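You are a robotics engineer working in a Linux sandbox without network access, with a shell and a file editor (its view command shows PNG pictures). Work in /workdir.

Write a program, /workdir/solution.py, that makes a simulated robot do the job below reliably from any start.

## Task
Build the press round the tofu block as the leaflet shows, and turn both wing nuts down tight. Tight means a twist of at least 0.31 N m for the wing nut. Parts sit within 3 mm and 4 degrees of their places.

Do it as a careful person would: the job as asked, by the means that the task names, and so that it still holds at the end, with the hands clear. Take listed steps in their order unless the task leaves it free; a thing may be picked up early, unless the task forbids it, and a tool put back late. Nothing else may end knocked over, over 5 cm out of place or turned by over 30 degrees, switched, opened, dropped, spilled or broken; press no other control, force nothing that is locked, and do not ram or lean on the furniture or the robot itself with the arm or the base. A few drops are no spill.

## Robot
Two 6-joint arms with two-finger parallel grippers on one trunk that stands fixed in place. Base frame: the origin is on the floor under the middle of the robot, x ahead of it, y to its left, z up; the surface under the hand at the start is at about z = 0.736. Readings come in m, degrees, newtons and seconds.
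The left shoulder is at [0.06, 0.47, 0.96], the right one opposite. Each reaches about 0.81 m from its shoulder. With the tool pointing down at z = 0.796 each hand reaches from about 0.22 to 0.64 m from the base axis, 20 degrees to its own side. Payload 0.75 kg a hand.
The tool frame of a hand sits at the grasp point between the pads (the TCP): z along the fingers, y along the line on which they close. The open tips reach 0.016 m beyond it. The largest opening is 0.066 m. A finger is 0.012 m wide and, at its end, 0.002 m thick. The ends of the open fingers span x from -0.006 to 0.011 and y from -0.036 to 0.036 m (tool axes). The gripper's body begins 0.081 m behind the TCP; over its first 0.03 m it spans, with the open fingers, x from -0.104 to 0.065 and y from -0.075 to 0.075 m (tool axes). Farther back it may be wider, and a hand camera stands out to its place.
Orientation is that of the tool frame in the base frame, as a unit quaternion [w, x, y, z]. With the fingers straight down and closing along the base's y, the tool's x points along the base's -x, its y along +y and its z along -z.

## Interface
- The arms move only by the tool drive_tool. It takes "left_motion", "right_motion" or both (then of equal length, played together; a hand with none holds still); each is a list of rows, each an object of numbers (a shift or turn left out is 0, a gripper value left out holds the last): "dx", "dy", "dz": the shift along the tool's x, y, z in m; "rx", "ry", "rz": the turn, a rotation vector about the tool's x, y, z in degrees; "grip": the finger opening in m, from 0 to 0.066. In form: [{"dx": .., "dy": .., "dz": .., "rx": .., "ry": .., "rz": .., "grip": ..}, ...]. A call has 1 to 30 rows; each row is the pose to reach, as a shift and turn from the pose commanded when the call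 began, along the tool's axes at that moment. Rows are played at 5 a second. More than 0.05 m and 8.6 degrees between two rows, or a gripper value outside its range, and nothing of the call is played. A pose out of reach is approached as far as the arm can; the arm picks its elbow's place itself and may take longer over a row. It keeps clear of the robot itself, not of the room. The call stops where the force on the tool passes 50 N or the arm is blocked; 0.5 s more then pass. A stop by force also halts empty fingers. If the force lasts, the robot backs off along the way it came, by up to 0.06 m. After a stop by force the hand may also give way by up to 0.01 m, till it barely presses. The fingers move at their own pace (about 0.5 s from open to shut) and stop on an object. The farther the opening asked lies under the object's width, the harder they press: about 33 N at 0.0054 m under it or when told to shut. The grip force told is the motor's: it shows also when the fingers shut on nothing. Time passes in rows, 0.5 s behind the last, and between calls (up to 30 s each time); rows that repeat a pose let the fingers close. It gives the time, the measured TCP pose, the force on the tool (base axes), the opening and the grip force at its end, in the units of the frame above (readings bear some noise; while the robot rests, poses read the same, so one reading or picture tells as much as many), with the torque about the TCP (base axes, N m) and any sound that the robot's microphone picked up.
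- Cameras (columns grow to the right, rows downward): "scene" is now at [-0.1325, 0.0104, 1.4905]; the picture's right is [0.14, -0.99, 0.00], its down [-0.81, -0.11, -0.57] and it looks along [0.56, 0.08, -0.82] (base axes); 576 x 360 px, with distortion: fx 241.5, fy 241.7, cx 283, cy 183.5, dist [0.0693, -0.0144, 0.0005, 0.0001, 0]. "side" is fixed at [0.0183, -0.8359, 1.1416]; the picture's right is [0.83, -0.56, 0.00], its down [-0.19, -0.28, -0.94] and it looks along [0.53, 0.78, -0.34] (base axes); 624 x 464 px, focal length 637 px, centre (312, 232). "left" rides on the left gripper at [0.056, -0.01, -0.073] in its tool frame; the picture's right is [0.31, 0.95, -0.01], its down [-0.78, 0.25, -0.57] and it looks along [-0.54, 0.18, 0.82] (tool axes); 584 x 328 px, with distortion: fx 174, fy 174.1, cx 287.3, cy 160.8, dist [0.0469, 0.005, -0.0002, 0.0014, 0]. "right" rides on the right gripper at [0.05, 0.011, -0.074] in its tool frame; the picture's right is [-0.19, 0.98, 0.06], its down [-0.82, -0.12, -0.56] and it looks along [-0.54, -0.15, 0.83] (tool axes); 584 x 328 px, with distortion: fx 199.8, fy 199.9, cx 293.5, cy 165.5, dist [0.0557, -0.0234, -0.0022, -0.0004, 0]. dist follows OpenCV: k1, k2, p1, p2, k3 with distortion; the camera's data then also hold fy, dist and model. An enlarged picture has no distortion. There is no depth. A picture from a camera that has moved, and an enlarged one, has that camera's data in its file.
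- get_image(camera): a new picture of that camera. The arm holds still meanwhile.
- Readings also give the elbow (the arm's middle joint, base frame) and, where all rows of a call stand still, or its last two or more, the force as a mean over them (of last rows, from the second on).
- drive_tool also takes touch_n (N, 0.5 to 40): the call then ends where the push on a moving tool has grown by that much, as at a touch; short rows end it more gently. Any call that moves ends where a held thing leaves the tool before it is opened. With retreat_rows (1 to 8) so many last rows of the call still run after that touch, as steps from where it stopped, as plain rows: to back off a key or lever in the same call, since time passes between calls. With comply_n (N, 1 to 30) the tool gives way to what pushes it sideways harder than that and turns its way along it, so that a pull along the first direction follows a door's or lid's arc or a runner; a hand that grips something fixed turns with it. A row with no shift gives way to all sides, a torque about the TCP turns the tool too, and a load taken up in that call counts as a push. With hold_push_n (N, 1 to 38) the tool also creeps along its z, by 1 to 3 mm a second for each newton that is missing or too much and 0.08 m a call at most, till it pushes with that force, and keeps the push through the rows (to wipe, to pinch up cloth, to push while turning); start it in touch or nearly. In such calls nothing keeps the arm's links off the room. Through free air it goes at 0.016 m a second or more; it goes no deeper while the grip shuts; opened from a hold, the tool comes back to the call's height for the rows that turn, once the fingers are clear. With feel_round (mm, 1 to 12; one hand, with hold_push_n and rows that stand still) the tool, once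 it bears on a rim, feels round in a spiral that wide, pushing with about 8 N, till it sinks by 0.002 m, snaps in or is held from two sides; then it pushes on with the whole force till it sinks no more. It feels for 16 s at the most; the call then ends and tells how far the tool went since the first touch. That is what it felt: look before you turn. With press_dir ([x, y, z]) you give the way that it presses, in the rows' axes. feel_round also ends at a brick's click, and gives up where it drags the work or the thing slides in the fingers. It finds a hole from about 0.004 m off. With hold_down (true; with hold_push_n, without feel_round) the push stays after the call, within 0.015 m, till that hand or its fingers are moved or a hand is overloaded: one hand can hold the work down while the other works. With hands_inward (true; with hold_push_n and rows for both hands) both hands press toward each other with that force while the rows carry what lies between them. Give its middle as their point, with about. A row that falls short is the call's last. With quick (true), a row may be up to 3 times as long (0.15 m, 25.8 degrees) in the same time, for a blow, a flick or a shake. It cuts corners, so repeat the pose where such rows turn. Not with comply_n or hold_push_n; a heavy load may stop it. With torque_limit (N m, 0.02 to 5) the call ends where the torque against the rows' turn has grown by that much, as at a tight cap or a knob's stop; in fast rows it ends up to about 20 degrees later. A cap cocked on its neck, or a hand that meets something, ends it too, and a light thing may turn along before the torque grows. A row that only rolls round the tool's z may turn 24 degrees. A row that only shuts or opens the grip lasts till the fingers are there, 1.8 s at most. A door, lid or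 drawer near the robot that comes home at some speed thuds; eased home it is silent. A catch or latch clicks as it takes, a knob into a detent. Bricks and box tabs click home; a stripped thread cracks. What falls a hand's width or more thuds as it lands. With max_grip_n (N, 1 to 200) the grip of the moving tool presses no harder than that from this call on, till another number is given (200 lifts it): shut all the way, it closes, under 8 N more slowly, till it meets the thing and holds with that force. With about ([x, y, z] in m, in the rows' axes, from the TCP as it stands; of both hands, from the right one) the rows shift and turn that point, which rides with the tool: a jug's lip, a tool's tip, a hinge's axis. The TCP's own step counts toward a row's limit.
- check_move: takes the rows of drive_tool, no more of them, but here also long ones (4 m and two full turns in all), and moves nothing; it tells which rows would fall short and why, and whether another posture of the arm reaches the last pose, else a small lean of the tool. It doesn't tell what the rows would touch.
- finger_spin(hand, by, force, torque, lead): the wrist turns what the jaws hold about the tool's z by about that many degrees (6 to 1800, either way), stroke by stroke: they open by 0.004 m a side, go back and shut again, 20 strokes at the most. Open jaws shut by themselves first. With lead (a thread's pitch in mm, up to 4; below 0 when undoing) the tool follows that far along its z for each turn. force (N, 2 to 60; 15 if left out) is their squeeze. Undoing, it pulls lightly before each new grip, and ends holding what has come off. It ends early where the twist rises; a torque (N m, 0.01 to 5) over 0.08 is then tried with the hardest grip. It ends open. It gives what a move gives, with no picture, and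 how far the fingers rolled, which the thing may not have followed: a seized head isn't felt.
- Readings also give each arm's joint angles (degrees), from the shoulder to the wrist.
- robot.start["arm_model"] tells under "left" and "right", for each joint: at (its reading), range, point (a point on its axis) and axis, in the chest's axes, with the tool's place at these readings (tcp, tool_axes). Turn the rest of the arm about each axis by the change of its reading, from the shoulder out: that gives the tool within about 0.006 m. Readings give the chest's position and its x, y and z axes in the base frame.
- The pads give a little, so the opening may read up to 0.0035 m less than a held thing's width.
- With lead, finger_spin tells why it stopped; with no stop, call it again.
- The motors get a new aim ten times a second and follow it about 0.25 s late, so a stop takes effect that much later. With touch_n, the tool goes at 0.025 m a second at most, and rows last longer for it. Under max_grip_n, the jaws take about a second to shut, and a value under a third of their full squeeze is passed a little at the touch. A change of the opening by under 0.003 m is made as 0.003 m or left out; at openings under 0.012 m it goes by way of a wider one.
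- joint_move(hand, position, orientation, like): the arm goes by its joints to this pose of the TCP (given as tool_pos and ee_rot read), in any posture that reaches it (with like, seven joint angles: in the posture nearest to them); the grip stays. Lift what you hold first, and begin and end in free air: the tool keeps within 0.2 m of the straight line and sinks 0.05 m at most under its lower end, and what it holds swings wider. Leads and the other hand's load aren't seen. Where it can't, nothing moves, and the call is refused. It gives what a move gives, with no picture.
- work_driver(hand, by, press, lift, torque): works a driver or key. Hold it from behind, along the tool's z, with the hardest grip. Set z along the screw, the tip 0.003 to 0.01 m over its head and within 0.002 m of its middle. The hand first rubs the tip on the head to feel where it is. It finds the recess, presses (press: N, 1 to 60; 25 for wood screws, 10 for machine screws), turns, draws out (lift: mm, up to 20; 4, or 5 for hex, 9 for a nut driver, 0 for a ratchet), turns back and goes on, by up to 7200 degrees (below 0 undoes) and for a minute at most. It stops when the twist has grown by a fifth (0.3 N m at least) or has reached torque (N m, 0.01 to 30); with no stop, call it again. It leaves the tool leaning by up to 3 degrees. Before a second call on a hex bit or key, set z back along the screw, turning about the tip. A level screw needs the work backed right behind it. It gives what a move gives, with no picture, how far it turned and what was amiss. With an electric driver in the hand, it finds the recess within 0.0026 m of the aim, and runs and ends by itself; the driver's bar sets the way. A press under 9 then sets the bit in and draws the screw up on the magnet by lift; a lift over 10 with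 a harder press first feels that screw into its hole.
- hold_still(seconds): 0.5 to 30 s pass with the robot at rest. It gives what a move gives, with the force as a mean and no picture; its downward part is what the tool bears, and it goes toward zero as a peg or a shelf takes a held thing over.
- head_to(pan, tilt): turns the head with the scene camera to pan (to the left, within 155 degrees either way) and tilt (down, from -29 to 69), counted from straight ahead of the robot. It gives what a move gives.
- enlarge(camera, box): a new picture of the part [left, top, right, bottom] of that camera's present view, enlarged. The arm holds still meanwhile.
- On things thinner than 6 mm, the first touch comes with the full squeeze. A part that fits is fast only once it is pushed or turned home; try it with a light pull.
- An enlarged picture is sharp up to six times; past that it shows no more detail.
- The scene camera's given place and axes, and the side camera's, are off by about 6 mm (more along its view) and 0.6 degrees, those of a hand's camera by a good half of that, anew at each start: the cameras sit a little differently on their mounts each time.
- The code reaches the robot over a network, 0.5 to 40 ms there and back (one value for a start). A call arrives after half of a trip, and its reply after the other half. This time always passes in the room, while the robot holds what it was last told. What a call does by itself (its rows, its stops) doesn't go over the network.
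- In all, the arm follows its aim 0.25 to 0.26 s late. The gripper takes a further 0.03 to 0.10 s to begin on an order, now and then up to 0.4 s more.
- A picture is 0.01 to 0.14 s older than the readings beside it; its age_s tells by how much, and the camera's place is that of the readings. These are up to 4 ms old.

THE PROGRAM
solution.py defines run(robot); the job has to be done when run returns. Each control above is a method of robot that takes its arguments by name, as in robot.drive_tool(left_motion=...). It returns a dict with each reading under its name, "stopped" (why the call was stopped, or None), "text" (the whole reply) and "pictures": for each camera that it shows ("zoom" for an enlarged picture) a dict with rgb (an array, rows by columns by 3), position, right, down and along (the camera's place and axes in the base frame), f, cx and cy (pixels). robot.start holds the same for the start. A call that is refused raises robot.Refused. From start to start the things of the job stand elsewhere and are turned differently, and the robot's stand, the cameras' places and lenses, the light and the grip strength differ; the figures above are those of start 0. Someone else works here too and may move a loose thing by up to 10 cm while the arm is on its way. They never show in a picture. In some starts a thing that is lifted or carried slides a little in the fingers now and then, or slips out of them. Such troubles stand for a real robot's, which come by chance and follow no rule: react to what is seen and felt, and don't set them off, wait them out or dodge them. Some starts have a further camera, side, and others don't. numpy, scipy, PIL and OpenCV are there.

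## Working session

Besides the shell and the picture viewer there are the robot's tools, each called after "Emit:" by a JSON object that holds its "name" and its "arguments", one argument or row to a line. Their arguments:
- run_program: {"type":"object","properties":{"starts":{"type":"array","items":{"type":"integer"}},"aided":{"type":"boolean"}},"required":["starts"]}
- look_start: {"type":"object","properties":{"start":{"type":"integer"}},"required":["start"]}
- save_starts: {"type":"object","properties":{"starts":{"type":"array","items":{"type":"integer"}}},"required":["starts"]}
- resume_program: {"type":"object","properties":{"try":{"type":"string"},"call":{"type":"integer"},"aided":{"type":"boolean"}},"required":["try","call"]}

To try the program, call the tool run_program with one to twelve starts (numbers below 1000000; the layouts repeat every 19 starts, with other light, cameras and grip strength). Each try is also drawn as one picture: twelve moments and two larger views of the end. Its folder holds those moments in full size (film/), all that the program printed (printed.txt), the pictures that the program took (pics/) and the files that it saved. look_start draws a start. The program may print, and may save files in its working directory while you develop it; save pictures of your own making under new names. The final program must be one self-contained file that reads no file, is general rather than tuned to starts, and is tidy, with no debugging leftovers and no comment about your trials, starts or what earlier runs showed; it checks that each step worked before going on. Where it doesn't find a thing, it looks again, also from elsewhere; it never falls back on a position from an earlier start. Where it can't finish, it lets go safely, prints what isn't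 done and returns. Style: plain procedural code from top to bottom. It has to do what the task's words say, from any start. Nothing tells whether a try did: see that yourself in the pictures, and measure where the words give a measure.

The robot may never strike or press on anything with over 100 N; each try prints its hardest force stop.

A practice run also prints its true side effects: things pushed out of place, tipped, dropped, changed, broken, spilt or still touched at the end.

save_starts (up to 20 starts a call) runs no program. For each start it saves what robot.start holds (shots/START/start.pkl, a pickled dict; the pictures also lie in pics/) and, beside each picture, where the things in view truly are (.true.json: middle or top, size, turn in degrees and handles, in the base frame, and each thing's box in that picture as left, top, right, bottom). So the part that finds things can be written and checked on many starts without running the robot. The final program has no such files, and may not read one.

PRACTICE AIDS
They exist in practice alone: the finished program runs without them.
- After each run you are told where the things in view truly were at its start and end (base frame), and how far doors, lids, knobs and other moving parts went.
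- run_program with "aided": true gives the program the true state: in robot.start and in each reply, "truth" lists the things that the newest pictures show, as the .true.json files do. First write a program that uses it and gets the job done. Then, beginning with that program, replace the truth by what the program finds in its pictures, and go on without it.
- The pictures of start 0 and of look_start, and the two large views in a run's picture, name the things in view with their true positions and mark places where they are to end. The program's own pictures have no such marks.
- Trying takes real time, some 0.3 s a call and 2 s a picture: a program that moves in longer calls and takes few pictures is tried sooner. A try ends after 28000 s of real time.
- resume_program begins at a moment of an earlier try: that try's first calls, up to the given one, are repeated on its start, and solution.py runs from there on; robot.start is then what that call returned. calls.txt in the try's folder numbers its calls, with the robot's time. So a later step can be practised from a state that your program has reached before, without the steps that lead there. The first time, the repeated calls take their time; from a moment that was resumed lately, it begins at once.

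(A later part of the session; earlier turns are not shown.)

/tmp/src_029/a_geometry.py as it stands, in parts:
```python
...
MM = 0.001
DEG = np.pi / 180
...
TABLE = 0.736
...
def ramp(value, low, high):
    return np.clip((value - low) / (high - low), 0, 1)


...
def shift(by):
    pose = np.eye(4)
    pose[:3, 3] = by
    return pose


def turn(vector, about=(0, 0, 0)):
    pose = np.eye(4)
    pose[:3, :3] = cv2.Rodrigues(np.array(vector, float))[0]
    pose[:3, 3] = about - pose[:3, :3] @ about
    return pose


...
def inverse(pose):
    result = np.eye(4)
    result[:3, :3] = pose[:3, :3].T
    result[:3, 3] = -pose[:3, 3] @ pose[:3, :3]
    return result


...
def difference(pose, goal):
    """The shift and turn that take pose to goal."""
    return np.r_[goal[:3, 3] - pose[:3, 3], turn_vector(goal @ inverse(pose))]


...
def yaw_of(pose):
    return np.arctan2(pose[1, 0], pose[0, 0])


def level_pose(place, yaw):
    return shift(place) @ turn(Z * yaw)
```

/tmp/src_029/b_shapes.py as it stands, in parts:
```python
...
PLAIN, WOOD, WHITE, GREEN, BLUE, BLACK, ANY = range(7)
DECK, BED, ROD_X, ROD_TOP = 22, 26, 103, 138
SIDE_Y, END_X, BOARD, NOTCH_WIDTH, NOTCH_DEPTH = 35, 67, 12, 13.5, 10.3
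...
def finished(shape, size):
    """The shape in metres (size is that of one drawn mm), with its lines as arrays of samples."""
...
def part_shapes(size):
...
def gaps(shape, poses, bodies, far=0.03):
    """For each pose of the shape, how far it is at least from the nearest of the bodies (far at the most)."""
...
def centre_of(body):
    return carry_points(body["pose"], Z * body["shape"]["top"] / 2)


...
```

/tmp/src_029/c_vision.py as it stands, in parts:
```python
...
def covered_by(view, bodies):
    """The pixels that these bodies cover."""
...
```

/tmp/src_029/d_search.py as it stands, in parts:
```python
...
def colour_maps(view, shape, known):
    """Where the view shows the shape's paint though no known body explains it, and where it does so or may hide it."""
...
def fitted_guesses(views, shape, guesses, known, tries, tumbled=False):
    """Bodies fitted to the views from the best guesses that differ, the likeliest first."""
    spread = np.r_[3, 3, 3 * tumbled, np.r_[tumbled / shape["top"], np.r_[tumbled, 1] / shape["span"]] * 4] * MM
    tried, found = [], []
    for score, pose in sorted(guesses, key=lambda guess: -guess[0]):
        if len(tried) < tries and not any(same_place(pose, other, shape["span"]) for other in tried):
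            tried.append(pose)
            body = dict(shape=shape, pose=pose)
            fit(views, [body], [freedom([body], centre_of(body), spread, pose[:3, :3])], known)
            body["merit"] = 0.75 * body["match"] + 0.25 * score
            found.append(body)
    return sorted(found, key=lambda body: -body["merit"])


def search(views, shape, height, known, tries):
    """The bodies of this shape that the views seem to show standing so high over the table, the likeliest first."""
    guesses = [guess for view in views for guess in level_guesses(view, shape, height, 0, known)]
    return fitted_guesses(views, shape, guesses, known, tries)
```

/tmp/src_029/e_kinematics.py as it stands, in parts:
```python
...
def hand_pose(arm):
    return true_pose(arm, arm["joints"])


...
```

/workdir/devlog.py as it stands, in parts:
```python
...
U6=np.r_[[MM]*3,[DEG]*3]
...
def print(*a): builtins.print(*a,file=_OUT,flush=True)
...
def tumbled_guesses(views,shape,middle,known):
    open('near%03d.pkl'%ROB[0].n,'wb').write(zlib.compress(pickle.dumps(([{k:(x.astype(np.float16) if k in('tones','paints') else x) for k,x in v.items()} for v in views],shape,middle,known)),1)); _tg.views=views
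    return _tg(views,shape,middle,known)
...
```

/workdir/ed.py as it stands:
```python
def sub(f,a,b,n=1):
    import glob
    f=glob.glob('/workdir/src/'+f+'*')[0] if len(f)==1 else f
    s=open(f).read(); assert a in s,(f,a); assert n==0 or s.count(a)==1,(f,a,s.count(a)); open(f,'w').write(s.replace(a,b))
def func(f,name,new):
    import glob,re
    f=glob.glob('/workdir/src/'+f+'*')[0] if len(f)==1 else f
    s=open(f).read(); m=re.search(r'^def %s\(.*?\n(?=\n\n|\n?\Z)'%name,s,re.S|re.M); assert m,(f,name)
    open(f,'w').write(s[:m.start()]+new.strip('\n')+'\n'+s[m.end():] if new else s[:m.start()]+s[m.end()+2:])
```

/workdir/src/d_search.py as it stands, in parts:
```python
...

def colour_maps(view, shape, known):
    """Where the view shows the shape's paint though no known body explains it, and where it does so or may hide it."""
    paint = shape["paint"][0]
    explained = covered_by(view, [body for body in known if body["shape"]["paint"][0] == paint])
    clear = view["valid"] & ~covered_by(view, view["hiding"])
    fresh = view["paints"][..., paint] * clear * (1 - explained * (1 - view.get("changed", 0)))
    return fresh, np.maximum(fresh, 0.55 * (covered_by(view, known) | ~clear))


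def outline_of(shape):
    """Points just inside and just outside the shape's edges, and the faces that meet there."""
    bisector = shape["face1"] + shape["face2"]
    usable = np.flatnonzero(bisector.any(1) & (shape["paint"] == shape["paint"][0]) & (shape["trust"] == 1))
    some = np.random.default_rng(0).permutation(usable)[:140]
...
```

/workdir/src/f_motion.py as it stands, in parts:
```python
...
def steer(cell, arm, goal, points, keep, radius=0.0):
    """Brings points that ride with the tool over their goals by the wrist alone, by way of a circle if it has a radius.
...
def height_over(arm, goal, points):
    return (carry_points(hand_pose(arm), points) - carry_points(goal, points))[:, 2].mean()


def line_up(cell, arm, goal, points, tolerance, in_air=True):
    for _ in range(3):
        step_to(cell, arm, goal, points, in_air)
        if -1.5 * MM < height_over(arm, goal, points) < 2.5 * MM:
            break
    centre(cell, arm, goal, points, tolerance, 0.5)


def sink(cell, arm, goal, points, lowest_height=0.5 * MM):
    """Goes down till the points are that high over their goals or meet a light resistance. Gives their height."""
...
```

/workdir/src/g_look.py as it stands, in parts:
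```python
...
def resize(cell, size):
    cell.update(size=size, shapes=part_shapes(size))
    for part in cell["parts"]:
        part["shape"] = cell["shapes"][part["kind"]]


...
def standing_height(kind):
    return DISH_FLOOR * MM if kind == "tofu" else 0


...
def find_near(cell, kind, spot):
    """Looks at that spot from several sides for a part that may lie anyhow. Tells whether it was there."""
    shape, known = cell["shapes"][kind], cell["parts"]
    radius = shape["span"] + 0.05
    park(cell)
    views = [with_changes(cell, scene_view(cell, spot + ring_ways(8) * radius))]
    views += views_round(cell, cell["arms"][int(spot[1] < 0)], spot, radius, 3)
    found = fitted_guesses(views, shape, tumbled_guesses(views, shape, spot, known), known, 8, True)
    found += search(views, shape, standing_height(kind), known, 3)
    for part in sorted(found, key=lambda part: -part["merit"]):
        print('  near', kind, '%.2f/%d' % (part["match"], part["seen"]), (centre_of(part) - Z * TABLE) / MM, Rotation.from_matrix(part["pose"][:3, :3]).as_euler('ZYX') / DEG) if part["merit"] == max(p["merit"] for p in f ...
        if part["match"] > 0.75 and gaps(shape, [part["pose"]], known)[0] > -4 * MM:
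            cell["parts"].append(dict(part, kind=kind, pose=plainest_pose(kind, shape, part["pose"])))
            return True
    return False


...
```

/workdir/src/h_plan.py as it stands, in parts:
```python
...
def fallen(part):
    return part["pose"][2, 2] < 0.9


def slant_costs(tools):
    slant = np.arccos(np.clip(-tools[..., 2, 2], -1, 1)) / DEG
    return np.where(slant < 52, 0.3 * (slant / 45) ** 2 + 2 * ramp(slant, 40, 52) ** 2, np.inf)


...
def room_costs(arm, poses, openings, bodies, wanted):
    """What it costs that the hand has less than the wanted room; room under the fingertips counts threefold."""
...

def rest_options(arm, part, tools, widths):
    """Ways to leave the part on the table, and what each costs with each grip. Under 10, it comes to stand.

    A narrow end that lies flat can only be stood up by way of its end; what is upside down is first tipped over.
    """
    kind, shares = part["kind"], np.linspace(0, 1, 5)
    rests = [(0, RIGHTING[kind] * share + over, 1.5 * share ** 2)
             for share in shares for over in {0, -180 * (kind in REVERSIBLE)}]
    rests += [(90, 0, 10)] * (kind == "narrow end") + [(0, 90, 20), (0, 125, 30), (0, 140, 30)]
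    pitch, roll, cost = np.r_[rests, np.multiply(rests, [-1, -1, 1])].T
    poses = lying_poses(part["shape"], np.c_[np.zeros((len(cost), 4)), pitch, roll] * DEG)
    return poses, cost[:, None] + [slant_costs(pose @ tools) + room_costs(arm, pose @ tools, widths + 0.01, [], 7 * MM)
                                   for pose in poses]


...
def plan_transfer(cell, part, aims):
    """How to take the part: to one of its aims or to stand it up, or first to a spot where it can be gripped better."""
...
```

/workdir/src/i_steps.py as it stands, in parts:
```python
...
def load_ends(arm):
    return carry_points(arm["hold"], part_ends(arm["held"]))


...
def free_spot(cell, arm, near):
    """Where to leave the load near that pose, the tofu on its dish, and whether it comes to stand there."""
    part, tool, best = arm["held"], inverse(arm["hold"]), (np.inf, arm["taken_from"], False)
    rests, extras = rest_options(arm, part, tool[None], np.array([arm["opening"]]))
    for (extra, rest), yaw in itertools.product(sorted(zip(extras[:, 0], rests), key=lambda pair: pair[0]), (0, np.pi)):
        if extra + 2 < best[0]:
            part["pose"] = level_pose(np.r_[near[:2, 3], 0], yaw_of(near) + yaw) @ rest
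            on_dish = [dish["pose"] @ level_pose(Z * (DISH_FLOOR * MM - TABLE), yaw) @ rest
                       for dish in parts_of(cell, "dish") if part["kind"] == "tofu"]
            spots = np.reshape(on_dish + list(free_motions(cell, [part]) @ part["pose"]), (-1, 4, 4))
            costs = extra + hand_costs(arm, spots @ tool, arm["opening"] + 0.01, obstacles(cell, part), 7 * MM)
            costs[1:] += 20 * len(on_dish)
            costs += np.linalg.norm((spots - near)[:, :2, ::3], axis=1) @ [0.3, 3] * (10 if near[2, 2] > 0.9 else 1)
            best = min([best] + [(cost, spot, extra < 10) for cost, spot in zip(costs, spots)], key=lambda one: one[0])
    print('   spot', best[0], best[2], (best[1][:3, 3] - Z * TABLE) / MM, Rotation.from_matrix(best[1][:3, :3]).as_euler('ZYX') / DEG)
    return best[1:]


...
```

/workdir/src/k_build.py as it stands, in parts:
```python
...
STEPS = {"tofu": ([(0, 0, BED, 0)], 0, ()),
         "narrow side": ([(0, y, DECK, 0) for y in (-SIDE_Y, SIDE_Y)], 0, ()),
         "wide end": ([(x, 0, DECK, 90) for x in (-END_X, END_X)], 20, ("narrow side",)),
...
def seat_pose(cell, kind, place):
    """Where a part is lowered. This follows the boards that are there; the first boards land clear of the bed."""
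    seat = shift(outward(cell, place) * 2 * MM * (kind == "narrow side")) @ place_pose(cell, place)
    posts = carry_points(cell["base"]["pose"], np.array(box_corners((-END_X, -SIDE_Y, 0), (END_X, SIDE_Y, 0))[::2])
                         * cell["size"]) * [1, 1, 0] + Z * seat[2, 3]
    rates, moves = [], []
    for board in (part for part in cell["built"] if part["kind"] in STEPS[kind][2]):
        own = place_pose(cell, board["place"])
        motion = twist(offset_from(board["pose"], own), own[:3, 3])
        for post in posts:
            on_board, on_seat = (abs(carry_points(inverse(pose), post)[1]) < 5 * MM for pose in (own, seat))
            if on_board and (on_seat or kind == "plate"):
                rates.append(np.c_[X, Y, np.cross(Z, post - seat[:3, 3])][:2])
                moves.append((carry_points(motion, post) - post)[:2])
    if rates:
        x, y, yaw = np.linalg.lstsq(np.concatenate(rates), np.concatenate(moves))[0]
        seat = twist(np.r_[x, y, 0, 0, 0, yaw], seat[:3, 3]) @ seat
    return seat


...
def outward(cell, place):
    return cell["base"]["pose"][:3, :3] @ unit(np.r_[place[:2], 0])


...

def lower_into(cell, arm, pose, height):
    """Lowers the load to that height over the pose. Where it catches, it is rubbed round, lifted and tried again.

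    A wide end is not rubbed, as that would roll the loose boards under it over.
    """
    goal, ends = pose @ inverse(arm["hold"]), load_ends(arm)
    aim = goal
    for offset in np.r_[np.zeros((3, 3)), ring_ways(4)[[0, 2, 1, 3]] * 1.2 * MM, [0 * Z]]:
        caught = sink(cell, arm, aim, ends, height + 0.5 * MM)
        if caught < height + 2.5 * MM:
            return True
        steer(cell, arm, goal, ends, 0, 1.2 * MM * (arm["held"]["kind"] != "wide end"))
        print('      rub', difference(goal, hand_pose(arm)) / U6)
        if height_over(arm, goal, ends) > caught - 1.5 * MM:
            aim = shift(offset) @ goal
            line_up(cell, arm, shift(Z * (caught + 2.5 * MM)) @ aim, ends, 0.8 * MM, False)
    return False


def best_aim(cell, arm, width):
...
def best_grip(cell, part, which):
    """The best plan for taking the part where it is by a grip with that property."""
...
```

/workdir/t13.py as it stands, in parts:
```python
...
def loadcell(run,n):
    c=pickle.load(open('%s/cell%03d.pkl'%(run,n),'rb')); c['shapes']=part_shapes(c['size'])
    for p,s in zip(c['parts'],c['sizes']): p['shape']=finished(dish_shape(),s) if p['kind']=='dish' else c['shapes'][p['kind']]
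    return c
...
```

```bash
cd /workdir && cat > /tmp/q2.py <<'E'
from t13 import *
import zlib
views,shape,middle,known=pickle.loads(zlib.decompress(open(sys.argv[1],'rb').read()))
ims=[]
for v in views:
    for k in('tones','paints'): v[k]=v[k].astype(np.float32)
    f,p=colour_maps(v,shape,known); ims.append(cv2.resize(np.c_[v['paints'][...,shape['paint'][0]],(f+p)/2].astype(np.float32),(800,240)))
cv2.imwrite('/tmp/m.png',np.r_[np.c_[ims[0],ims[1]],np.c_[ims[2],ims[3]]]*255)
print([(k['kind'],k['shape']['paint'][0]) for k in known],shape['paint'][0], known[0]['pose'][:3,3])
E
PYTHONPATH=$PYTHONPATH:/workdir python /tmp/q2.py runs/030_start6/near491.pkl; grep -n "paints\|^PAINT\|^WOOD\|BLUE," src/b_shapes.py src/c_vision.py | head; sed -n '/^def make_view/,/^def project/p' src/c_vision.py | head -60
```

```text
[('base', np.int64(1)), ('tofu', np.int64(2)), ('narrow side', np.int64(1)), ('wide side', np.int64(1)), ('wide side', np.int64(1)), ('plate', np.int64(1)), ('bar', np.int64(1)), ('wide end', np.int64(1)), ('narrow end', np.int64(1)), ('narrow end', np.int64(1)), ('collar', np.int64(3)), ('collar', np.int64(3)), ('nut', np.int64(1)), ('nut', np.int64(1)), ('dish', np.int64(4)), ('wide end', np.int64(1))] 1 [ 0.34 -0.03  0.74]
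src/b_shapes.py:6:PLAIN, WOOD, WHITE, GREEN, BLUE, BLACK, ANY = range(7)
src/b_shapes.py:135:        add_line(shape, a - 2 * out, b - 2 * out, out, -Z, 1.0, BLUE, 0.5)
src/b_shapes.py:136:        add_line(shape, a + 8 * Z - 3 * out, b + 8 * Z - 3 * out, -out, Z, 0.5, BLUE, 0.5)
src/c_vision.py:82:    paints = np.stack([plain, wood, white, leaf, cool, black, np.full_like(red, 0.8)], -1)
src/c_vision.py:83:    return dict(view, tones=tones, paints=paints, hiding=hiding)
src/c_vision.py:177:    paints = read_at(view["paints"], spots)
src/c_vision.py:179:    inside = np.roll(paints[rows, :, samples["paint"]], int(2 / step), 1)
src/c_vision.py:180:    outside = np.roll(paints[rows, :, samples["behind"]], -int(3 / step), 1)
def make_view(picture, grey, pose, hiding, parts):
    """A picture with maps of how well each pixel suits each paint. hiding are the robot's own bodies in it."""
    rgb, view = undistorted(picture, pose)
    rgb = rgb / grey
    rgb /= colour_cast(rgb, view, hiding + parts)
    red, green, blue = cv2.split(rgb)
    light = 0.3 * red + 0.55 * green + 0.15 * blue
    tones = cv2.merge([light, 0.7 * (red - blue), 1.2 * (green - (red + blue) / 2)])
    red, green, blue = cv2.split(cv2.GaussianBlur(rgb, (0, 0), 0.8))
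    warmth = (red - blue) / (red + 0.05)
    wood = ramp(warmth, 0.2, 0.33)
    white = np.maximum(ramp(warmth, 0.04, 0.1) * ramp(red, 0.7, 1.1), ramp(light, 1.25, 1.5)) * ramp(warmth, 0.42, 0.3)
    leaf = ramp((green - red) / (green + 0.08), 0.1, 0.25) * ramp((green - blue) / (green + 0.08), -0.03, 0.04)
    plain = 1 - np.maximum(np.maximum(wood, leaf), 0.6 * white)
    cool, black = ramp(warmth, 0.02, -0.06), ramp(red, 0.95, 0.6) * (1 - wood)
    paints = np.stack([plain, wood, white, leaf, cool, black, np.full_like(red, 0.8)], -1)
    return dict(view, tones=tones, paints=paints, hiding=hiding)


def in_picture(view, pixels, depth):
    height, width = view["valid"].shape
    columns = np.clip(pixels[..., 0], 0, width - 1).astype(int)
    rows = np.clip(pixels[..., 1], 0, height - 1).astype(int)
    return view["valid"][rows, columns] & (depth > 0.02)


def read_at(image, pixels):
    spots = pixels.reshape(len(pixels), -1, 2).astype(np.float32)
    values = cv2.remap(image, spots, None, cv2.INTER_LINEAR, borderMode=cv2.BORDER_REPLICATE)
    return values.reshape(pixels.shape[:-1] + image.shape[2:])


# ---------------------------------------------------------------- fitting shapes to edges

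def first_hits(eye, points, bodies):
    """Where the rays from eye through points first meet a body (1 is at the point), and the paint there."""
    reach = np.full(len(points), np.inf)
    paint = np.full(len(points), PLAIN)
    ways = unit(points - eye)
    for body in bodies:
        axes = body["pose"][:3, :3]
        start = (eye - body["pose"][:3, 3]) @ axes
        for solid in body["shape"]["solids"]:
            to_middle = axes @ (solid["middle"] - start)
            grown = body.get("margin", 0) - solid["skin"]
            span = solid["span"] + 2 * body.get("margin", 0)
            near = np.flatnonzero(to_middle @ to_middle - (ways @ to_middle) ** 2 < span ** 2)
            if not len(near):
                continue
            outside = solid["planes"][:, :3] @ start + solid["planes"][:, 3] - grown
            rate = (points[near] - eye) @ (axes @ solid["planes"][:, :3].T)
            crossing = -outside / np.where(abs(rate) < 1e-12, 1e-12, rate)
            enter = np.where(rate < 0, crossing, 0).max(1)
            leave = np.where(rate >= 0, crossing, np.inf).min(1)
            hit = (enter < leave) & (enter < reach[near]) & (enter > 0)
            reach[near[hit]] = enter[hit]
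            paint[near[hit]] = solid["paint"]
    return reach, paint

[ WARN:0@0.278] global loadsave.cpp:1063 imwrite_ Unsupported depth image for selected encoder is fallbacked to CV_8U.
```

View /tmp/m.png

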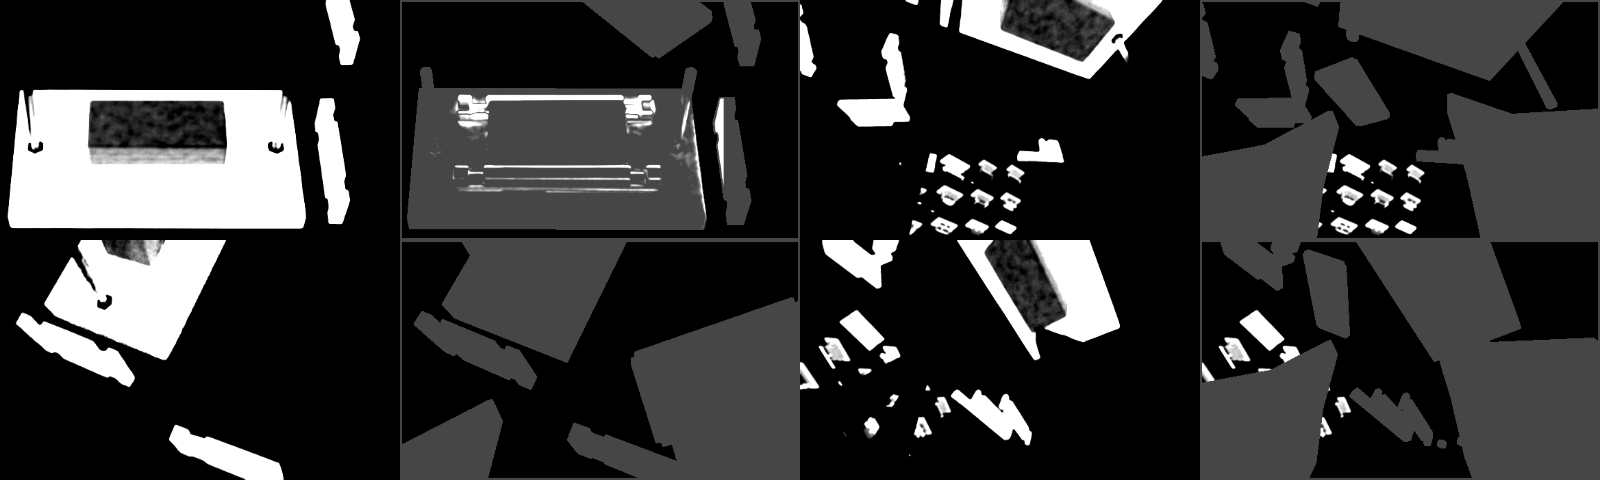

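```bash
cd /workdir && sed -n '/^def part_shapes/,/^def gripper_shape/p' src/b_shapes.py | head -60; sed -n '/^def covered_by/,/^def /p' src/c_vision.py | head -20; sed -n '/^def finished/,/^def /p' src/b_shapes.py
```

```text
def part_shapes(size):
    shapes = {kind: new_shape() for kind in ("base", "plate", "bar", "collar", "nut", "tofu guard", "bar guard")}
    shapes["tofu"] = tofu_shape(50)
    shapes["narrow side"] = board_shape(END_X, 20, False, True)
    shapes["wide end"] = board_shape(SIDE_Y, 40, True, True)
    shapes["wide side"] = board_shape(END_X, 40, True, True)
    shapes["narrow end"] = board_shape(SIDE_Y, 20, True, False)
    add_block(shapes["base"], 244, 136, 4, DECK, 2.0, WOOD)
    add_block(shapes["base"], 120, 57, DECK, BED, 0.3, WOOD, 0.5)
    add_block(shapes["plate"], 119, 55, 0, 12, 1.5, WOOD)
    add_block(shapes["plate"], 72, 24, 12, PLATE, 1.5, WOOD)
    add_block(shapes["bar"], 244, 28, 0, BAR, 0.8, WOOD)
    add_solid(shapes["tofu guard"], box_corners((-57, -26, TOFU - 8), (57, 26, TOFU + 1.5)), ANY)
    add_solid(shapes["bar guard"], box_corners((-122, -14, -BED - TOFU - PLATE), (122, 14, 0)), ANY)
    for side in (-1, 1):
        x = side * ROD_X
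        add_round(shapes["base"], x, 3.8, DECK + 6, ROD_TOP, ANY)
        add_circle(shapes["base"], (x, 0, ROD_TOP), 3.8, Z, 1, 1.0, ANY, 0.5)
        add_solid(shapes["base"], [X * x + way * 7.5 + Z * z for way in ring_ways(6) for z in (DECK, DECK + 6)], ANY)
        add_circle(shapes["bar"], (x, 0, BAR), 4.8, Z, -1, 0.0, WOOD, 0.5)
        wing = [(7.6, 1.4), (11.5, 1.4), (20.9, 10.6), (20.9, 19.6), (13, 19.8), (7.6, 11)]
        wing = [(side * along, z) for along, z in wing][::side]
        add_outline(shapes["nut"], wing, WING, 0.3, WOOD)
        add_solid(shapes["nut"], [(along, y, z) for along, z in wing for y in (-WING / 2, WING / 2)], WOOD)
    for kind, paint, radius, hole, high in (("collar", GREEN, 10.8, 4.7, COLLAR), ("nut", WOOD, 8.25, 4.2, HUB)):
        add_round(shapes[kind], 0, radius, 0, high, paint)
        add_circle(shapes[kind], Z * high, radius, Z, 1, 0.7, paint)
        add_circle(shapes[kind], Z * 0, radius, -Z, 1, 0.7, paint)
        add_circle(shapes[kind], Z * high, hole, Z, -1, 0.0, paint, 0.4)
    return {kind: finished(shape, size) for kind, shape in shapes.items()}


def gripper_shape(opening, lens):
def covered_by(view, bodies):
    """The pixels that these bodies cover."""
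    mask = np.zeros(view["valid"].shape, np.uint8)
    for body in bodies:
        for solid in body["shape"]["solids"]:
            pixels, depth = project(view, carry_points(body["pose"], solid["corners"]))
            if (depth > 0.005).sum() > 2:
                cv2.fillConvexPoly(mask, cv2.convexHull(pixels[depth > 0.005].round().astype(np.int32)), 1)
    return cv2.dilate(mask, np.ones((3, 3), np.uint8)) > 0


def undistorted(picture, pose):
def finished(shape, size):
    """The shape in metres (size is that of one drawn mm), with its lines as arrays of samples."""
    lines = shape["lines"]
    result = dict(solids=[], edges=np.eye(3), size=size)
    for solid in shape["solids"]:
        corners = solid["corners"] * size
        result["solids"].append(dict(corners=corners, planes=solid["planes"] * [1, 1, 1, size], paint=solid["paint"],
                                     skin=solid["skin"] * size, middle=corners.mean(0),
                                     span=np.linalg.norm(corners - corners.mean(0), axis=1).max()))
    result["corners"] = np.concatenate([solid["corners"] for solid in result["solids"]])
    result["firsts"] = np.cumsum([0] + [len(solid["corners"]) for solid in result["solids"]])[:-1]
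    result["faces"] = distinct_ways(np.concatenate([solid["planes"][:, :3] for solid in result["solids"]]))
    result["span"] = np.linalg.norm(result["corners"], axis=1).max()
    result["top"] = result["corners"][:, 2].max()
    if lines:
        for column, name in enumerate(("core", "along", "face1", "face2")):
            result[name] = np.concatenate([np.broadcast_to(line[column], line[0].shape) for line in lines])
        for column, name in enumerate(("radius", "paint", "trust"), 4):
            result[name] = np.concatenate([np.full(len(line[0]), line[column]) for line in lines])
        result["line"] = np.concatenate([np.full(len(line[0]), i) for i, line in enumerate(lines)])
        result["step"] = np.concatenate([np.arange(len(line[0])) - len(line[0]) // 2 for line in lines])
        result["core"] = result["core"] * size
        result["radius"] = result["radius"] * size
    return result


def box_shape(low, high):
```

```bash
cd /workdir && cp -r src /tmp/src_031 && cat > /tmp/q3.py <<'E'
from t13 import *
import zlib
for f in sorted(glob.glob('runs/030_start*/near*.pkl'))[::6]:
    views,shape,middle,known=pickle.loads(zlib.decompress(open(f,'rb').read())); R={}
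    for v in views:
        t=v['tones'].astype(np.float32); hue=t[...,2]/np.maximum(t[...,1],.05)
        for k in known:
            m=covered_by(v,[k])&~covered_by(v,[o for o in known if o is not k and o['kind']!='base']+v['hiding'])&(v['paints'][...,1]>.9)
            if m.sum()>80: R.setdefault(k['kind'],[]).append(np.median(hue[m]))
    print(f[9:22],*['%s %.2f..%.2f'%(''.join(w[:2] for w in k.split()),min(r),max(r)) for k,r in sorted(R.items())])
E
PYTHONPATH=$PYTHONPATH:/workdir python /tmp/q3.py | head -20
```

```text
start1/near11 ba -0.30..-0.30 ba -0.34..-0.34 naen -0.10..-0.08 nasi 0.04..0.15 wien -0.27..-0.19 wisi 0.28..0.28
start23/near5 nu 0.32..0.32
start58/near7 ba -0.41..-0.41 nasi -0.38..0.06 wien -0.33..-0.33
start59/near1
start6/near49 ba -0.26..-0.26 ba -0.30..-0.26 naen -0.16..-0.16 nasi 0.04..0.16 pl 0.06..0.06 to -0.16..0.23 wien -0.19..-0.14 wisi 0.17..0.19
start6/near61 ba -0.26..-0.25 ba -0.28..-0.28 nasi -0.08..-0.08 pl 0.09..0.09 to 0.15..0.15 wien -0.23..-0.23 wisi 0.17..0.24
start64/near0 ba -0.34..-0.30 nasi 0.15..0.18 wisi 0.14..0.16
```

```bash
cd /workdir && cat > /tmp/e.py <<'E'
from ed import *
sub('b','    return {kind: finished(shape, size) for kind, shape in shapes.items()}','    return {kind: dict(finished(shape, size), pale=kind in PALE) for kind, shape in shapes.items()}')
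sub('b','PLAIN, WOOD, WHITE, GREEN, BLUE, BLACK, ANY = range(7)\n','PLAIN, WOOD, WHITE, GREEN, BLUE, BLACK, ANY = range(7)\nPALE = ("tofu", "narrow side", "wide side", "plate", "nut")\n')
sub('b','result = dict(solids=[], edges=np.eye(3), size=size)','result = dict(solids=[], edges=np.eye(3), size=size, pale=False)')
func('d','colour_maps','''
def colour_maps(view, shape, known):
    """Where the view shows the shape's paint though no known body explains it, and where it does so or may hide it."""
    paint = shape["paint"][0]
    explained = covered_by(view, [body for body in known if body["shape"]["paint"][0] == paint])
    if paint == WOOD:
        paleness = ramp(view["tones"][..., 2] / view["tones"][..., 1].clip(0.05), -0.15, 0.02)
        alike = covered_by(view, [body for body in known if body["shape"]["pale"] == shape["pale"]])
        explained = explained * np.maximum(alike, abs(shape["pale"] - paleness))
    clear = view["valid"] & ~covered_by(view, view["hiding"])
    fresh = view["paints"][..., paint] * clear * (1 - explained * (1 - view.get("changed", 0)))
    return fresh, np.maximum(fresh, 0.55 * (covered_by(view, known) | ~clear))
''')
E
python /tmp/e.py 2>&1 || PYTHONPATH=$PYTHONPATH:/workdir python /tmp/e.py; cat > /tmp/q.py <<'E'
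from t13 import *
import zlib
def eul(P): return (Rotation.from_matrix(P[:3,:3]).as_euler('ZYX')/DEG).round()
for f in sys.argv[2:]:
    views,shape,middle,known=pickle.loads(zlib.decompress(open(f,'rb').read()))
    S=part_shapes(shape['size']); kind=[k for k in S if S[k]['corners'].shape==shape['corners'].shape and np.allclose(S[k]['corners'],shape['corners'])][0]; shape=S[kind]
    for k in known: k['shape']['pale']=k['kind'] in PALE
    for v in views:
        for k in('tones','paints'): v[k]=v[k].astype(np.float32)
    t=time.time(); g=sorted(tumbled_guesses(views,shape,middle,known),key=lambda g:-g[0]); print(f[9:],kind,middle)
    for s,P in g[:int(sys.argv[1])-1]: print('  g %.2f'%s,((centre_of(dict(shape=shape,pose=P))-Z*TABLE)/MM).round(),eul(P))
    for p in fitted_guesses(views,shape,g,known,8,True)[:int(sys.argv[1])]: print('  f %.2f %.2f/%d'%(p['merit'],p['match'],p['seen']),((centre_of(p)-Z*TABLE)/MM).round(),eul(p['pose']),'%.1f'%(gaps(shape,[p['pose']],known)[0]/MM))
E
cp /tmp/q.py nq.py; PYTHONPATH=$PYTHONPATH:/workdir python /tmp/q.py 4 runs/030_start6/near491.pkl runs/030_start6/near535.pkl runs/030_start6/near547.pkl| head -40 | cut -c1-200
```

```text
start6/near491.pkl narrow side [ 0.4  -0.07  0.74]
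  g 0.62 [382. -25.  30.] [ 90.  -1. 125.]
  g 0.62 [389. -25.  27.] [ -92.   -3. -152.]
  g 0.62 [381. -47.  29.] [-91.  -2. 116.]
  f 0.78 0.84/216 [384. -25.  24.] [-90.   1. -16.] -9.7
  f 0.77 0.82/229 [382. -25.  27.] [  88.    2. -166.] -9.4
  f 0.75 0.80/220 [388. -25.  26.] [-91.  -1.  29.] -8.4
  f 0.74 0.78/254 [383. -25.  30.] [ 90.  -0. 131.] -2.8
start6/near535.pkl narrow side [ 0.4  -0.07  0.74]
  g 0.63 [388. -27.  30.] [ -92.   -4. -153.]
  g 0.60 [382. -25.  33.] [ 91.  -4. 131.]
  g 0.60 [385. -24.  22.] [  86.    7. -155.]
  f 0.79 0.85/261 [382. -25.  32.] [ 90.  -1. 131.] -1.8
  f 0.78 0.85/218 [383. -25.  26.] [-90.  -1. -19.] -8.3
  f 0.78 0.83/229 [382. -26.  27.] [-92.  -2. 165.] -8.8
  f 0.77 0.83/232 [382. -26.  28.] [  88.    2. -165.] -8.6
start6/near547.pkl narrow side [0.4  0.01 0.74]
  g 0.71 [383. -25.  33.] [ -90.   -0. -150.]
  g 0.71 [382. -25.  32.] [89.  1. 99.]
  g 0.70 [382. -25.  31.] [ 90.   1. 106.]
  f 0.92 0.99/284 [382. -25.  28.] [90.  0. 87.] -0.6
  f 0.91 0.99/283 [382. -25.  28.] [90.  0. 87.] -0.5
  f 0.81 0.86/279 [382. -25.  28.] [-90.   0.  96.] -1.0
  f 0.81 0.85/248 [382. -25.  28.] [-90.   0.  94.] -0.7
```

```bash
cd /workdir && cat > /tmp/e.py <<'E'
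from ed import *
open('src/d_search.py','a').write('''
def tumbled_search(views, shape, middle, known):
    """The bodies of this shape that seem to lie anyhow near that point. The likeliest is also tried rolled over."""
    found = fitted_guesses(views, shape, tumbled_guesses(views, shape, middle, known), known, 8, True)
    rolled = [(body["score"], body["pose"] @ turn(X * roll * DEG, Z * shape["top"] / 2))
              for body in found[:1] for roll in range(30, 360, 30) if 0.6 < body["match"] < 0.95]
    return found + fitted_guesses(views, shape, rolled, known, 11, True)

''')
sub('d','body = dict(shape=shape, pose=pose)','body = dict(shape=shape, pose=pose, score=score)')
sub('g','''    found = fitted_guesses(views, shape, tumbled_guesses(views, shape, spot, known), known, 8, True)
    found += search(views, shape, standing_height(kind), known, 3)
''','''    found = tumbled_search(views, shape, spot, known) + search(views, shape, standing_height(kind), known, 3)
''')
sub('g','if part["match"] > 0.75 and gaps','if part["match"] > 0.75 and part["seen"] > 50 and gaps')
E
PYTHONPATH=$PYTHONPATH:/workdir python /tmp/e.py; tail -n 16 src/d_search.py | head -8; sed -i 's/t=time.time(); g=sorted.*; print(f\[9:\],kind,middle)/print(f[9:],kind,end=" ")/; /for s,P in g/d; s/fitted_guesses(views,shape,g,known,8,True)/sorted(tumbled_search(views,shape,middle,known),key=lambda p:-p["merit"])/' nq.py; time PYTHONPATH=$PYTHONPATH:/workdir python nq.py 1 runs/030_start*/near*.pkl runs/029_start*/near*.pkl | head -70 | cut -c1-200
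```

```text
def search(views, shape, height, known, tries):
    """The bodies of this shape that the views seem to show standing so high over the table, the likeliest first."""
    guesses = [guess for view in views for guess in level_guesses(view, shape, height, 0, known)]
    return fitted_guesses(views, shape, guesses, known, tries)


start1/near1112.pkl nut   f 0.89 0.90/251 [340. 265.   8.] [-80.   0.  91.] 30.0
start1/near163.pkl narrow side   f 0.93 0.97/316 [484. 200.   6.] [89.  0. 90.] 16.6
start1/near290.pkl narrow side   f 0.96 0.99/349 [458. 274.  11.] [105.   0.  -0.] 30.0
start1/near673.pkl plate   f 0.90 0.96/538 [ 661. -297.   19.] [-105.    0.    0.] 20.3
start23/near046.pkl wide side   f 0.88 0.92/407 [635. 191.  21.] [101.   0.   0.] 30.0
start23/near061.pkl bar   f 0.94 0.99/399 [691. 244.   9.] [90. -0. -1.] 19.8
start23/near592.pkl nut   f 0.92 0.94/254 [ 650. -285.   11.] [98. -0. -1.] 30.0
start23/near845.pkl nut   f 0.93 0.95/268 [543.  12.  11.] [-65.   0.   0.] 30.0
start58/near108.pkl tofu   f 0.91 0.90/400 [ 538. -126.   26.] [ -68.    0. -180.] -0.1
start58/near1087.pkl nut   f 0.93 0.95/251 [ 381. -251.   11.] [86. -0. -0.] 30.0
start58/near463.pkl wide side   f 0.93 0.99/361 [630. 150.  21.] [ 94.   0. 180.] 27.5
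start58/near498.pkl wide side   f 0.93 0.99/368 [630. 150.  21.] [ 94.   0. 180.] 27.7
start58/near736.pkl bar   f 0.94 1.00/417 [701. 170.   9.] [-85.   0.   0.] 12.8
start59/near1003.pkl nut   f 0.70 0.78/48 [372.  42.  13.] [154. -44. 130.] -15.0
start59/near1015.pkl nut   f 0.77 0.85/17 [359.  55.  88.] [-48.  27.  67.] -5.2
start59/near1027.pkl nut   f 0.77 0.88/26 [412. -11.   9.] [-76.  11.  69.] -13.8
start59/near1052.pkl nut   f 0.05 0.00/51 [430. 111.  93.] [168.   4.  79.] 30.0
start59/near1063.pkl nut   f 0.05 0.00/47 [521.  96. 111.] [  39.    8. -161.] 30.0
start59/near1076.pkl nut   f 0.25 0.22/136 [587. 122. 112.] [145.  -4.  76.] 30.0
start59/near1101.pkl nut   f 0.90 0.92/249 [ 768. -306.    8.] [-168.   -1.   92.] 30.0
start59/near134.pkl narrow side   f 0.94 0.98/335 [467. 187.  10.] [80. -0. -1.] 29.4
start59/near524.pkl narrow end   f 0.98 0.99/379 [ 507. -350.   10.] [-29.  -0.   0.] 30.0
start59/near853.pkl collar   f 0.96 0.98/201 [451. -52.   5.] [  78.   -1. -180.] 17.4
start6/near473.pkl wide end   f 0.94 0.98/422 [ 331. -175.   20.] [180.  -0.   0.] 22.0
start6/near491.pkl narrow side   f 0.88 0.98/213 [381. -25.  28.] [-90.   0. -91.] 0.1
start6/near513.pkl narrow side   f 0.89 0.98/211 [381. -25.  28.] [90. -0. 90.] 0.2
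start6/near535.pkl narrow side   f 0.88 0.98/210 [381. -25.  28.] [90. -0. 90.] 0.1
start6/near547.pkl narrow side   f 0.92 0.99/284 [382. -25.  28.] [90.  0. 87.] -0.6
start6/near595.pkl narrow side   f 0.36 0.35/279 [753.  74.  48.] [-125.  -11. -135.] 30.0
start6/near607.pkl narrow side   f 0.90 0.95/301 [382. -25.  28.] [90.  0. 90.] -0.1
start6/near618.pkl narrow side   f 0.76 0.92/28 [676. 242.   6.] [ -79.    0. -175.] -16.7
start6/near643.pkl narrow side   f 0.68 0.81/267 [694. 190.  13.] [ 101.   -0. -136.] -16.8
start6/near655.pkl narrow side   f 0.36 0.34/289 [ 720. -187.   57.] [-107.  -12.   10.] 30.0
start6/near667.pkl narrow side   f 0.27 0.26/147 [291.  88.  69.] [-20.   7. 143.] -8.5
start61/near562.pkl narrow end   f 0.97 0.99/304 [ 438. -354.   11.] [133.   0.  -0.] 30.0
start61/near736.pkl nut   f 0.86 0.86/260 [ 665. -282.    9.] [99.  1. -1.] 30.0
start64/near047.pkl wide side   f 0.53 0.50/512 [696. 163.  18.] [ 81.   0. 108.] 30.0
start64/near063.pkl bar   f 0.98 0.98/611 [708. 201.   9.] [-99.   0.   1.] 30.0
start64/near628.pkl bar   f 0.98 0.99/501 [678. 215.   9.] [ -88.   -0. -180.] 30.0
start65/near047.pkl wide side   f 0.92 0.97/399 [627. 227.  20.] [  90.    0. -180.] 27.3
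start57/near124.pkl wide end   f 0.90 0.96/390 [ 431. -235.    6.] [ 2.  0. 90.] 24.0
start57/near197.pkl nut   f 0.79 0.93/45 [ 544. -471.    7.] [88.  1. 93.] 30.0
start57/near270.pkl narrow side   f 0.87 0.93/416 [363. 180.  10.] [ 88.   0. 179.] 22.0
start58/near094.pkl wide end   f 0.90 0.95/394 [ 549. -191.    6.] [179.   0.  89.] 30.0
start58/near231.pkl collar   f 0.84 0.95/113 [653. 274.   6.] [-94.  -1. 180.] 6.5
start58/near274.pkl collar   f 0.83 0.94/134 [654. 274.   5.] [-66.  -2.   2.] 6.3
start58/near294.pkl nut   f 0.42 0.39/242 [787. -29.  30.] [ 62.  -6. 159.] 30.0
start58/near311.pkl nut   f 0.50 0.49/302 [792.  47.  24.] [99.  7. 88.] 30.0
start58/near344.pkl nut   f 0.50 0.48/307 [792.  48.  24.] [98.  8. 88.] 30.0
start58/near361.pkl nut   f 0.39 0.37/171 [ 797. -217.   58.] [-174.  -20.  177.] 30.0
start58/near394.pkl nut   f 0.79 0.86/164 [ 732. -441.    7.] [ 97.   1. 122.] 30.0
start58/near486.pkl narrow side   f 0.88 0.95/326 [448. 179.   6.] [-94.   0.  90.] 1.4
start59/near138.pkl nut   f 0.81 0.92/136 [ 367. -499.    8.] [-112.   -0.   88.] 30.0
start59/near211.pkl wide end   f 0.89 0.97/397 [ 365. -280.    6.] [-34.   0.  90.] 30.0
start59/near282.pkl nut   f 0.48 0.47/208 [763. 141.  25.] [108.   3.  81.] 30.0
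start59/near299.pkl nut   f 0.51 0.49/285 [762.  36.  22.] [95. 10. 95.] 30.0
start59/near332.pkl nut   f 0.40 0.38/148 [561. 231.   7.] [ -77.    0. -146.] -3.9
start59/near349.pkl nut   f 0.41 0.38/182 [555. 260.   7.] [ -78.   -1. -145.] -3.6
start59/near382.pkl nut   f 0.86 0.98/142 [ 365. -485.    6.] [-54.   0. 123.] 30.0
start60/near093.pkl narrow end   f 0.87 0.96/204 [ 506. -243.    6.] [-29.  -0. -89.] 15.2
start60/near235.pkl nut   f 0.77 0.88/107 [ 497. -452.    7.] [149.   0. 123.] 30.0
start60/near307.pkl narrow side   f 0.88 0.94/367 [384. 311.   6.] [ 42.   0. -90.] 23.5
start60/near337.pkl narrow side   f 0.88 0.94/375 [384. 311.   6.] [ 43.   0. -91.] 23.4
start60/near427.pkl wide end   f 0.89 0.95/359 [ 576. -195.    6.] [-138.   -0.  -90.] 21.9
start61/near114.pkl narrow end   f 0.84 0.96/220 [ 439. -445.    6.] [-58.  -0. -89.] 30.0
start61/near240.pkl nut   f 0.83 0.93/163 [ 654. -376.    9.] [139.  -0.  91.] 30.0
start61/near355.pkl collar   f 0.90 0.97/166 [431. 423.  11.] [-124.   78.   92.] 30.0
start61/near448.pkl wide side   f 0.88 0.95/459 [593. 265.   7.] [100.  -0. -90.] 9.3
start62/near128.pkl narrow side   f 0.95 0.98/484 [512. 233.   6.] [-114.    0.   91.] 5.6
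start62/near195.pkl narrow side   f 0.94 0.99/471 [543. 184.  10.] [-100.    0. -180.] 4.7
real	4m4.235s
user	4m53.055s
sys	0m7.004s
```

```bash
cd /workdir && cat > /tmp/e.py <<'E'
from ed import *
sub('g','part["seen"] > 50 and gaps','part["seen"] > 30 and gaps')
func('h','slant_costs','''
def slant_costs(tools, most=52):
    slant = np.arccos(np.clip(-tools[..., 2, 2], -1, 1)) / DEG
    return np.where(slant < most, 0.3 * (slant / 45) ** 2 + 2 * ramp(slant, 40, 52) ** 2, np.inf)
''')
sub('h','def rest_options(arm, part, tools, widths):','def rest_options(arm, part, tools, widths, slant=52):')
sub('h','''    return poses, cost[:, None] + [slant_costs(pose @ tools) + room_costs(arm, pose @ tools, widths + 0.01, [], 7 * MM)
                                   for pose in poses]''','''    costs = [slant_costs(pose @ tools, slant) + room_costs(arm, pose @ tools, widths + 0.01, [], 7 * MM) for pose in poses]
    return poses, cost[:, None] + costs''')
sub('i','np.array([arm["opening"]]))','np.array([arm["opening"]]), 65)')
sub('k','''"narrow side": ([(0, y, DECK, 0) for y in (-SIDE_Y, SIDE_Y)], 0, ()),''','''"narrow side": ([(0, y, DECK, 0) for y in (0.35 - SIDE_Y, SIDE_Y - 0.35)], 0, ()),''')
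sub('k','outward(cell, place) * 2 * MM * (kind','outward(cell, place) * 2.3 * MM * (kind')
func('k','lower_into','''
def lower_into(cell, arm, pose, height):
    """Lowers the load to that height over the pose. Where it catches, it is rubbed round, lifted and tried again.

    A wide end is only tried straight, as rubbing would roll the loose boards under it over.
    """
    goal, ends = pose @ inverse(arm["hold"]), load_ends(arm)
    aim, radius = goal, 0 if arm["held"]["kind"] == "wide end" else 1.2 * MM
    for way in [0 * X] * 3 + [X, -X, Y, -Y, 0 * X] * (radius > 0):
        caught = sink(cell, arm, aim, ends, height + 0.5 * MM)
        if caught < height + 2.5 * MM:
            return True
        steer(cell, arm, goal, ends, 0, radius)
        print('      rub', difference(goal, hand_pose(arm)) / U6)
        if height_over(arm, goal, ends) > caught - 1.5 * MM:
            aim = shift(way * radius) @ goal
            line_up(cell, arm, shift(Z * (caught + 2.5 * MM)) @ aim, ends, 0.8 * MM, False)
    return False
''')
E
PYTHONPATH=$PYTHONPATH:/workdir python /tmp/e.py; cat > /tmp/q.py <<'E'
from t13 import *
import zlib
def eul(P): return (Rotation.from_matrix(P[:3,:3]).as_euler('ZYX')/DEG).round()
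run='runs/030_start6'; n=[x for x in sorted(int(f.split('cell')[1][:-4]) for f in glob.glob(run+'/cell*')) if x<260][-1]
for which in (1,2):
    c=loadcell(run,n); c['failed grips']=[]
    p=c['built'].pop(which); sg=np.sign(p['pose'][0,3]-c['base']['pose'][0,3])
    p['pose']=turn(Y*sg*90*DEG,p['pose'][:3,3]+X*sg*6*MM)@p['pose']; p['pose']=shift(-X*sg*9*MM)@p['pose']; print(centre_of(p),eul(p['pose']))
    pl=best_grip(c,p,'balanced')
    for i in range(5):
        if i: 
            if not fallen(p): break
            pl=plan_transfer(c,p,[])
        if not np.isfinite(pl['cost']): print('NONE'); break
        print('%.1f'%pl['cost'],pl['arm']['side'],'w%.0f slant %.0f'%(pl['grip']['width']/MM,np.arccos(-(p['pose']@pl['grip']['pose'])[2,2])/DEG),pl.get('slide'))
        if pl.get('slide'): p['pose']=pl['spot']; continue
        a=pl['arm']; a.update(held=p,hold=inverse(pl['grip']['pose']),opening=pl['grip']['width'],taken_from=p['pose'])
        s,st=free_spot(c,a,pl.get('spot',p['pose'])); a['held']=None
        p['pose']=level_pose(np.r_[s[:2,3],TABLE],yaw_of(s)) if st else s
E
PYTHONPATH=$PYTHONPATH:/workdir python /tmp/q.py | head -30
```

```text
[ 0.38 -0.03  0.76] [-90.   0. -90.]
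2.8 right w11 slant 30 None
   spot 3.546755138127067 True [580.    50.     1.24] [-75.   0. -12.]
[ 0.3  -0.03  0.76] [ 90.  -0. -90.]
2.8 left w11 slant 30 None
   spot 3.4837943505836537 True [305.   225.     1.24] [ 90.   0. -12.]
```

```bash
cd /workdir && diff -rq src /tmp/src_031; grep -n "def tumbled_search\|most=52\|0.35 - SIDE_Y\|radius > 0\|seen\"\] > 30" src/*.py | cut -c1-140
cat cr.py | head -30; cat nl.sh o.sh; cat s.py
```

```text
Files src/b_shapes.py and /tmp/src_031/b_shapes.py differ
Files src/d_search.py and /tmp/src_031/d_search.py differ
Files src/g_look.py and /tmp/src_031/g_look.py differ
Files src/h_plan.py and /tmp/src_031/h_plan.py differ
Files src/i_steps.py and /tmp/src_031/i_steps.py differ
Files src/k_build.py and /tmp/src_031/k_build.py differ
src/d_search.py:132:def tumbled_search(views, shape, middle, known):
src/g_look.py:367:        if part["match"] > 0.75 and part["seen"] > 30 and gaps(shape, [part["pose"]], known)[0] > -4 * MM:
src/h_plan.py:58:def slant_costs(tools, most=52):
src/k_build.py:6:         "narrow side": ([(0, y, DECK, 0) for y in (0.35 - SIDE_Y, SIDE_Y - 0.35)], 0, ()),
src/k_build.py:70:    for way in [0 * X] * 3 + [X, -X, Y, -Y, 0 * X] * (radius > 0):
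# cr.py run starts... : plot of true offsets (base frame, x=world y, y=-world x) over time -> /tmp/m.png
import sys,numpy as np,cv2
from dev import loadlog
from scipy.ndimage import gaussian_filter1d as G
ims=[]
for st in sys.argv[2:]:
    L=loadlog('runs/%s_start%s'%(sys.argv[1],st)); S={}; t=0
    for n,kw,r in L:
        t=r.get('time',t); T=r.get('truth') or []; b=[x for x in T if x['name']=='press base']
        if not(b and r['pictures']): continue
        b=b[0]; a=np.radians(b['yaw']%180)
        for x in T:
            d=(np.array(x['centre'])-b['centre'])*1e3; d=np.array([t,d[0]*np.cos(a)+d[1]*np.sin(a),-d[0]*np.sin(a)+d[1]*np.cos(a),(x['foot_top_z'][0]-b['foot_top_z'][0])*1e3])
            k=x['name']
            if k=='wing nut' and abs(abs(d[1])-103)<14 and abs(d[2])<4: S.setdefault(k+'+-'[int(d[1]<0)],[]).append(d)
            elif abs(d[1:3]).max()<8: S.setdefault(k,[]).append(d)
    S={k:np.array(v) for k,v in S.items()}; t0=S['pressing plate'][0,0]; W,H=760,170
    im=np.full((H,W,3),255,np.uint8); fx=lambda T:(T-t0)/(t-t0)*(W-10); fy=lambda v:H/2-v*20
    for v in range(-4,5): cv2.line(im,(0,int(fy(v))),(W,int(fy(v))),(150,)*3 if v%3==0 else (230,)*3)
    def line(T,v,c,w): cv2.polylines(im,[np.c_[fx(T),fy(v)].astype(np.int32)],False,c,w,cv2.LINE_AA)
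    for k,cs,w in(('tofu block',((170,170,255),(255,200,150)),1),('cross bar',((0,140,255),(160,0,160)),1),('pressing plate',((0,0,220),(220,0,0)),2)):
        for i in(1,2): line(S[k][:,0],G(S[k][:,i],7,mode='nearest'),cs[i-1],w)
    for k in('wing nut+','wing nut-'):
        if k in S: line(S[k][:,0],(G(S[k][:,3],3)-S[k][-1,3])/2-4,(0,150,0) if '+' in k else (0,0,0),1)
    cv2.putText(im,'%s  %d s'%(st,t-t0),(4,14),0,.5,(0,0,0)); ims.append(im)
if len(ims)%2: ims.append(0*ims[0])
cv2.imwrite('/tmp/m.png',np.vstack([np.hstack(ims[i:i+2]) for i in range(0,len(ims),2)]))
W=2000 ./o.sh $1 | sed -n '/STROKE/,$p' | grep -E "STROKE|WIND|Trouble|TRUE|PUSHED|AGAIN" | sed -e 's/ STROKE//' -e 's/TRUE yaw \([-0-9.]*\) t \(!([^)]*)\|[0-9.]*\).* p \(!([^)]*)\|[0-9.]*\).*/TRUE \1 t \2 p \3/' | uniq | awk '/^ t[0-9]/{ if($2+0<1.3) printf "%s |", $0; next} /WIND/{printf " [%s %s @%s..%s n%d]",substr($2,1,1),$3,$4,$NF,NF-4; next} /PUSHED/{printf " %s+%s=%s;",substr($2,1,1),$3,$4; next} {print ""; print}'
# o.sh run_start [from-pattern-call] : condensed out.txt
sed -e 's/views [0-9. ]*hand \[[^]]*\]//' -e 's/  */ /g' -e 's/\[ /[/g' -e 's/\. / /g' -e 's/np.True_/slide/;s/np.False_/carry/;s/array//' runs/$1/out.txt | cut -c1-${W:-170}
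T0=time.time(); _do_step=do_step; _run=run
def do_step(cell,*a):
    if time.time()-T0>5400: raise RuntimeError("dev time")
    _do_step(cell,*a); save(cell)
def run(robot):
    import traceback
    ROB[0]=Log(robot)
    try: _run(ROB[0]); truth(CELL[0],say)
    except Exception as e: print(traceback.format_exc()); say('EXC',repr(e)[:200])
    T=[l for l in open('out.txt') if l.startswith(('Trouble','Not done','The press'))]
    say('built',len(CELL[0]['built']),'real %.0f'%(time.time()-T0),*[l.strip()[:70] for l in T[-7:]])
```

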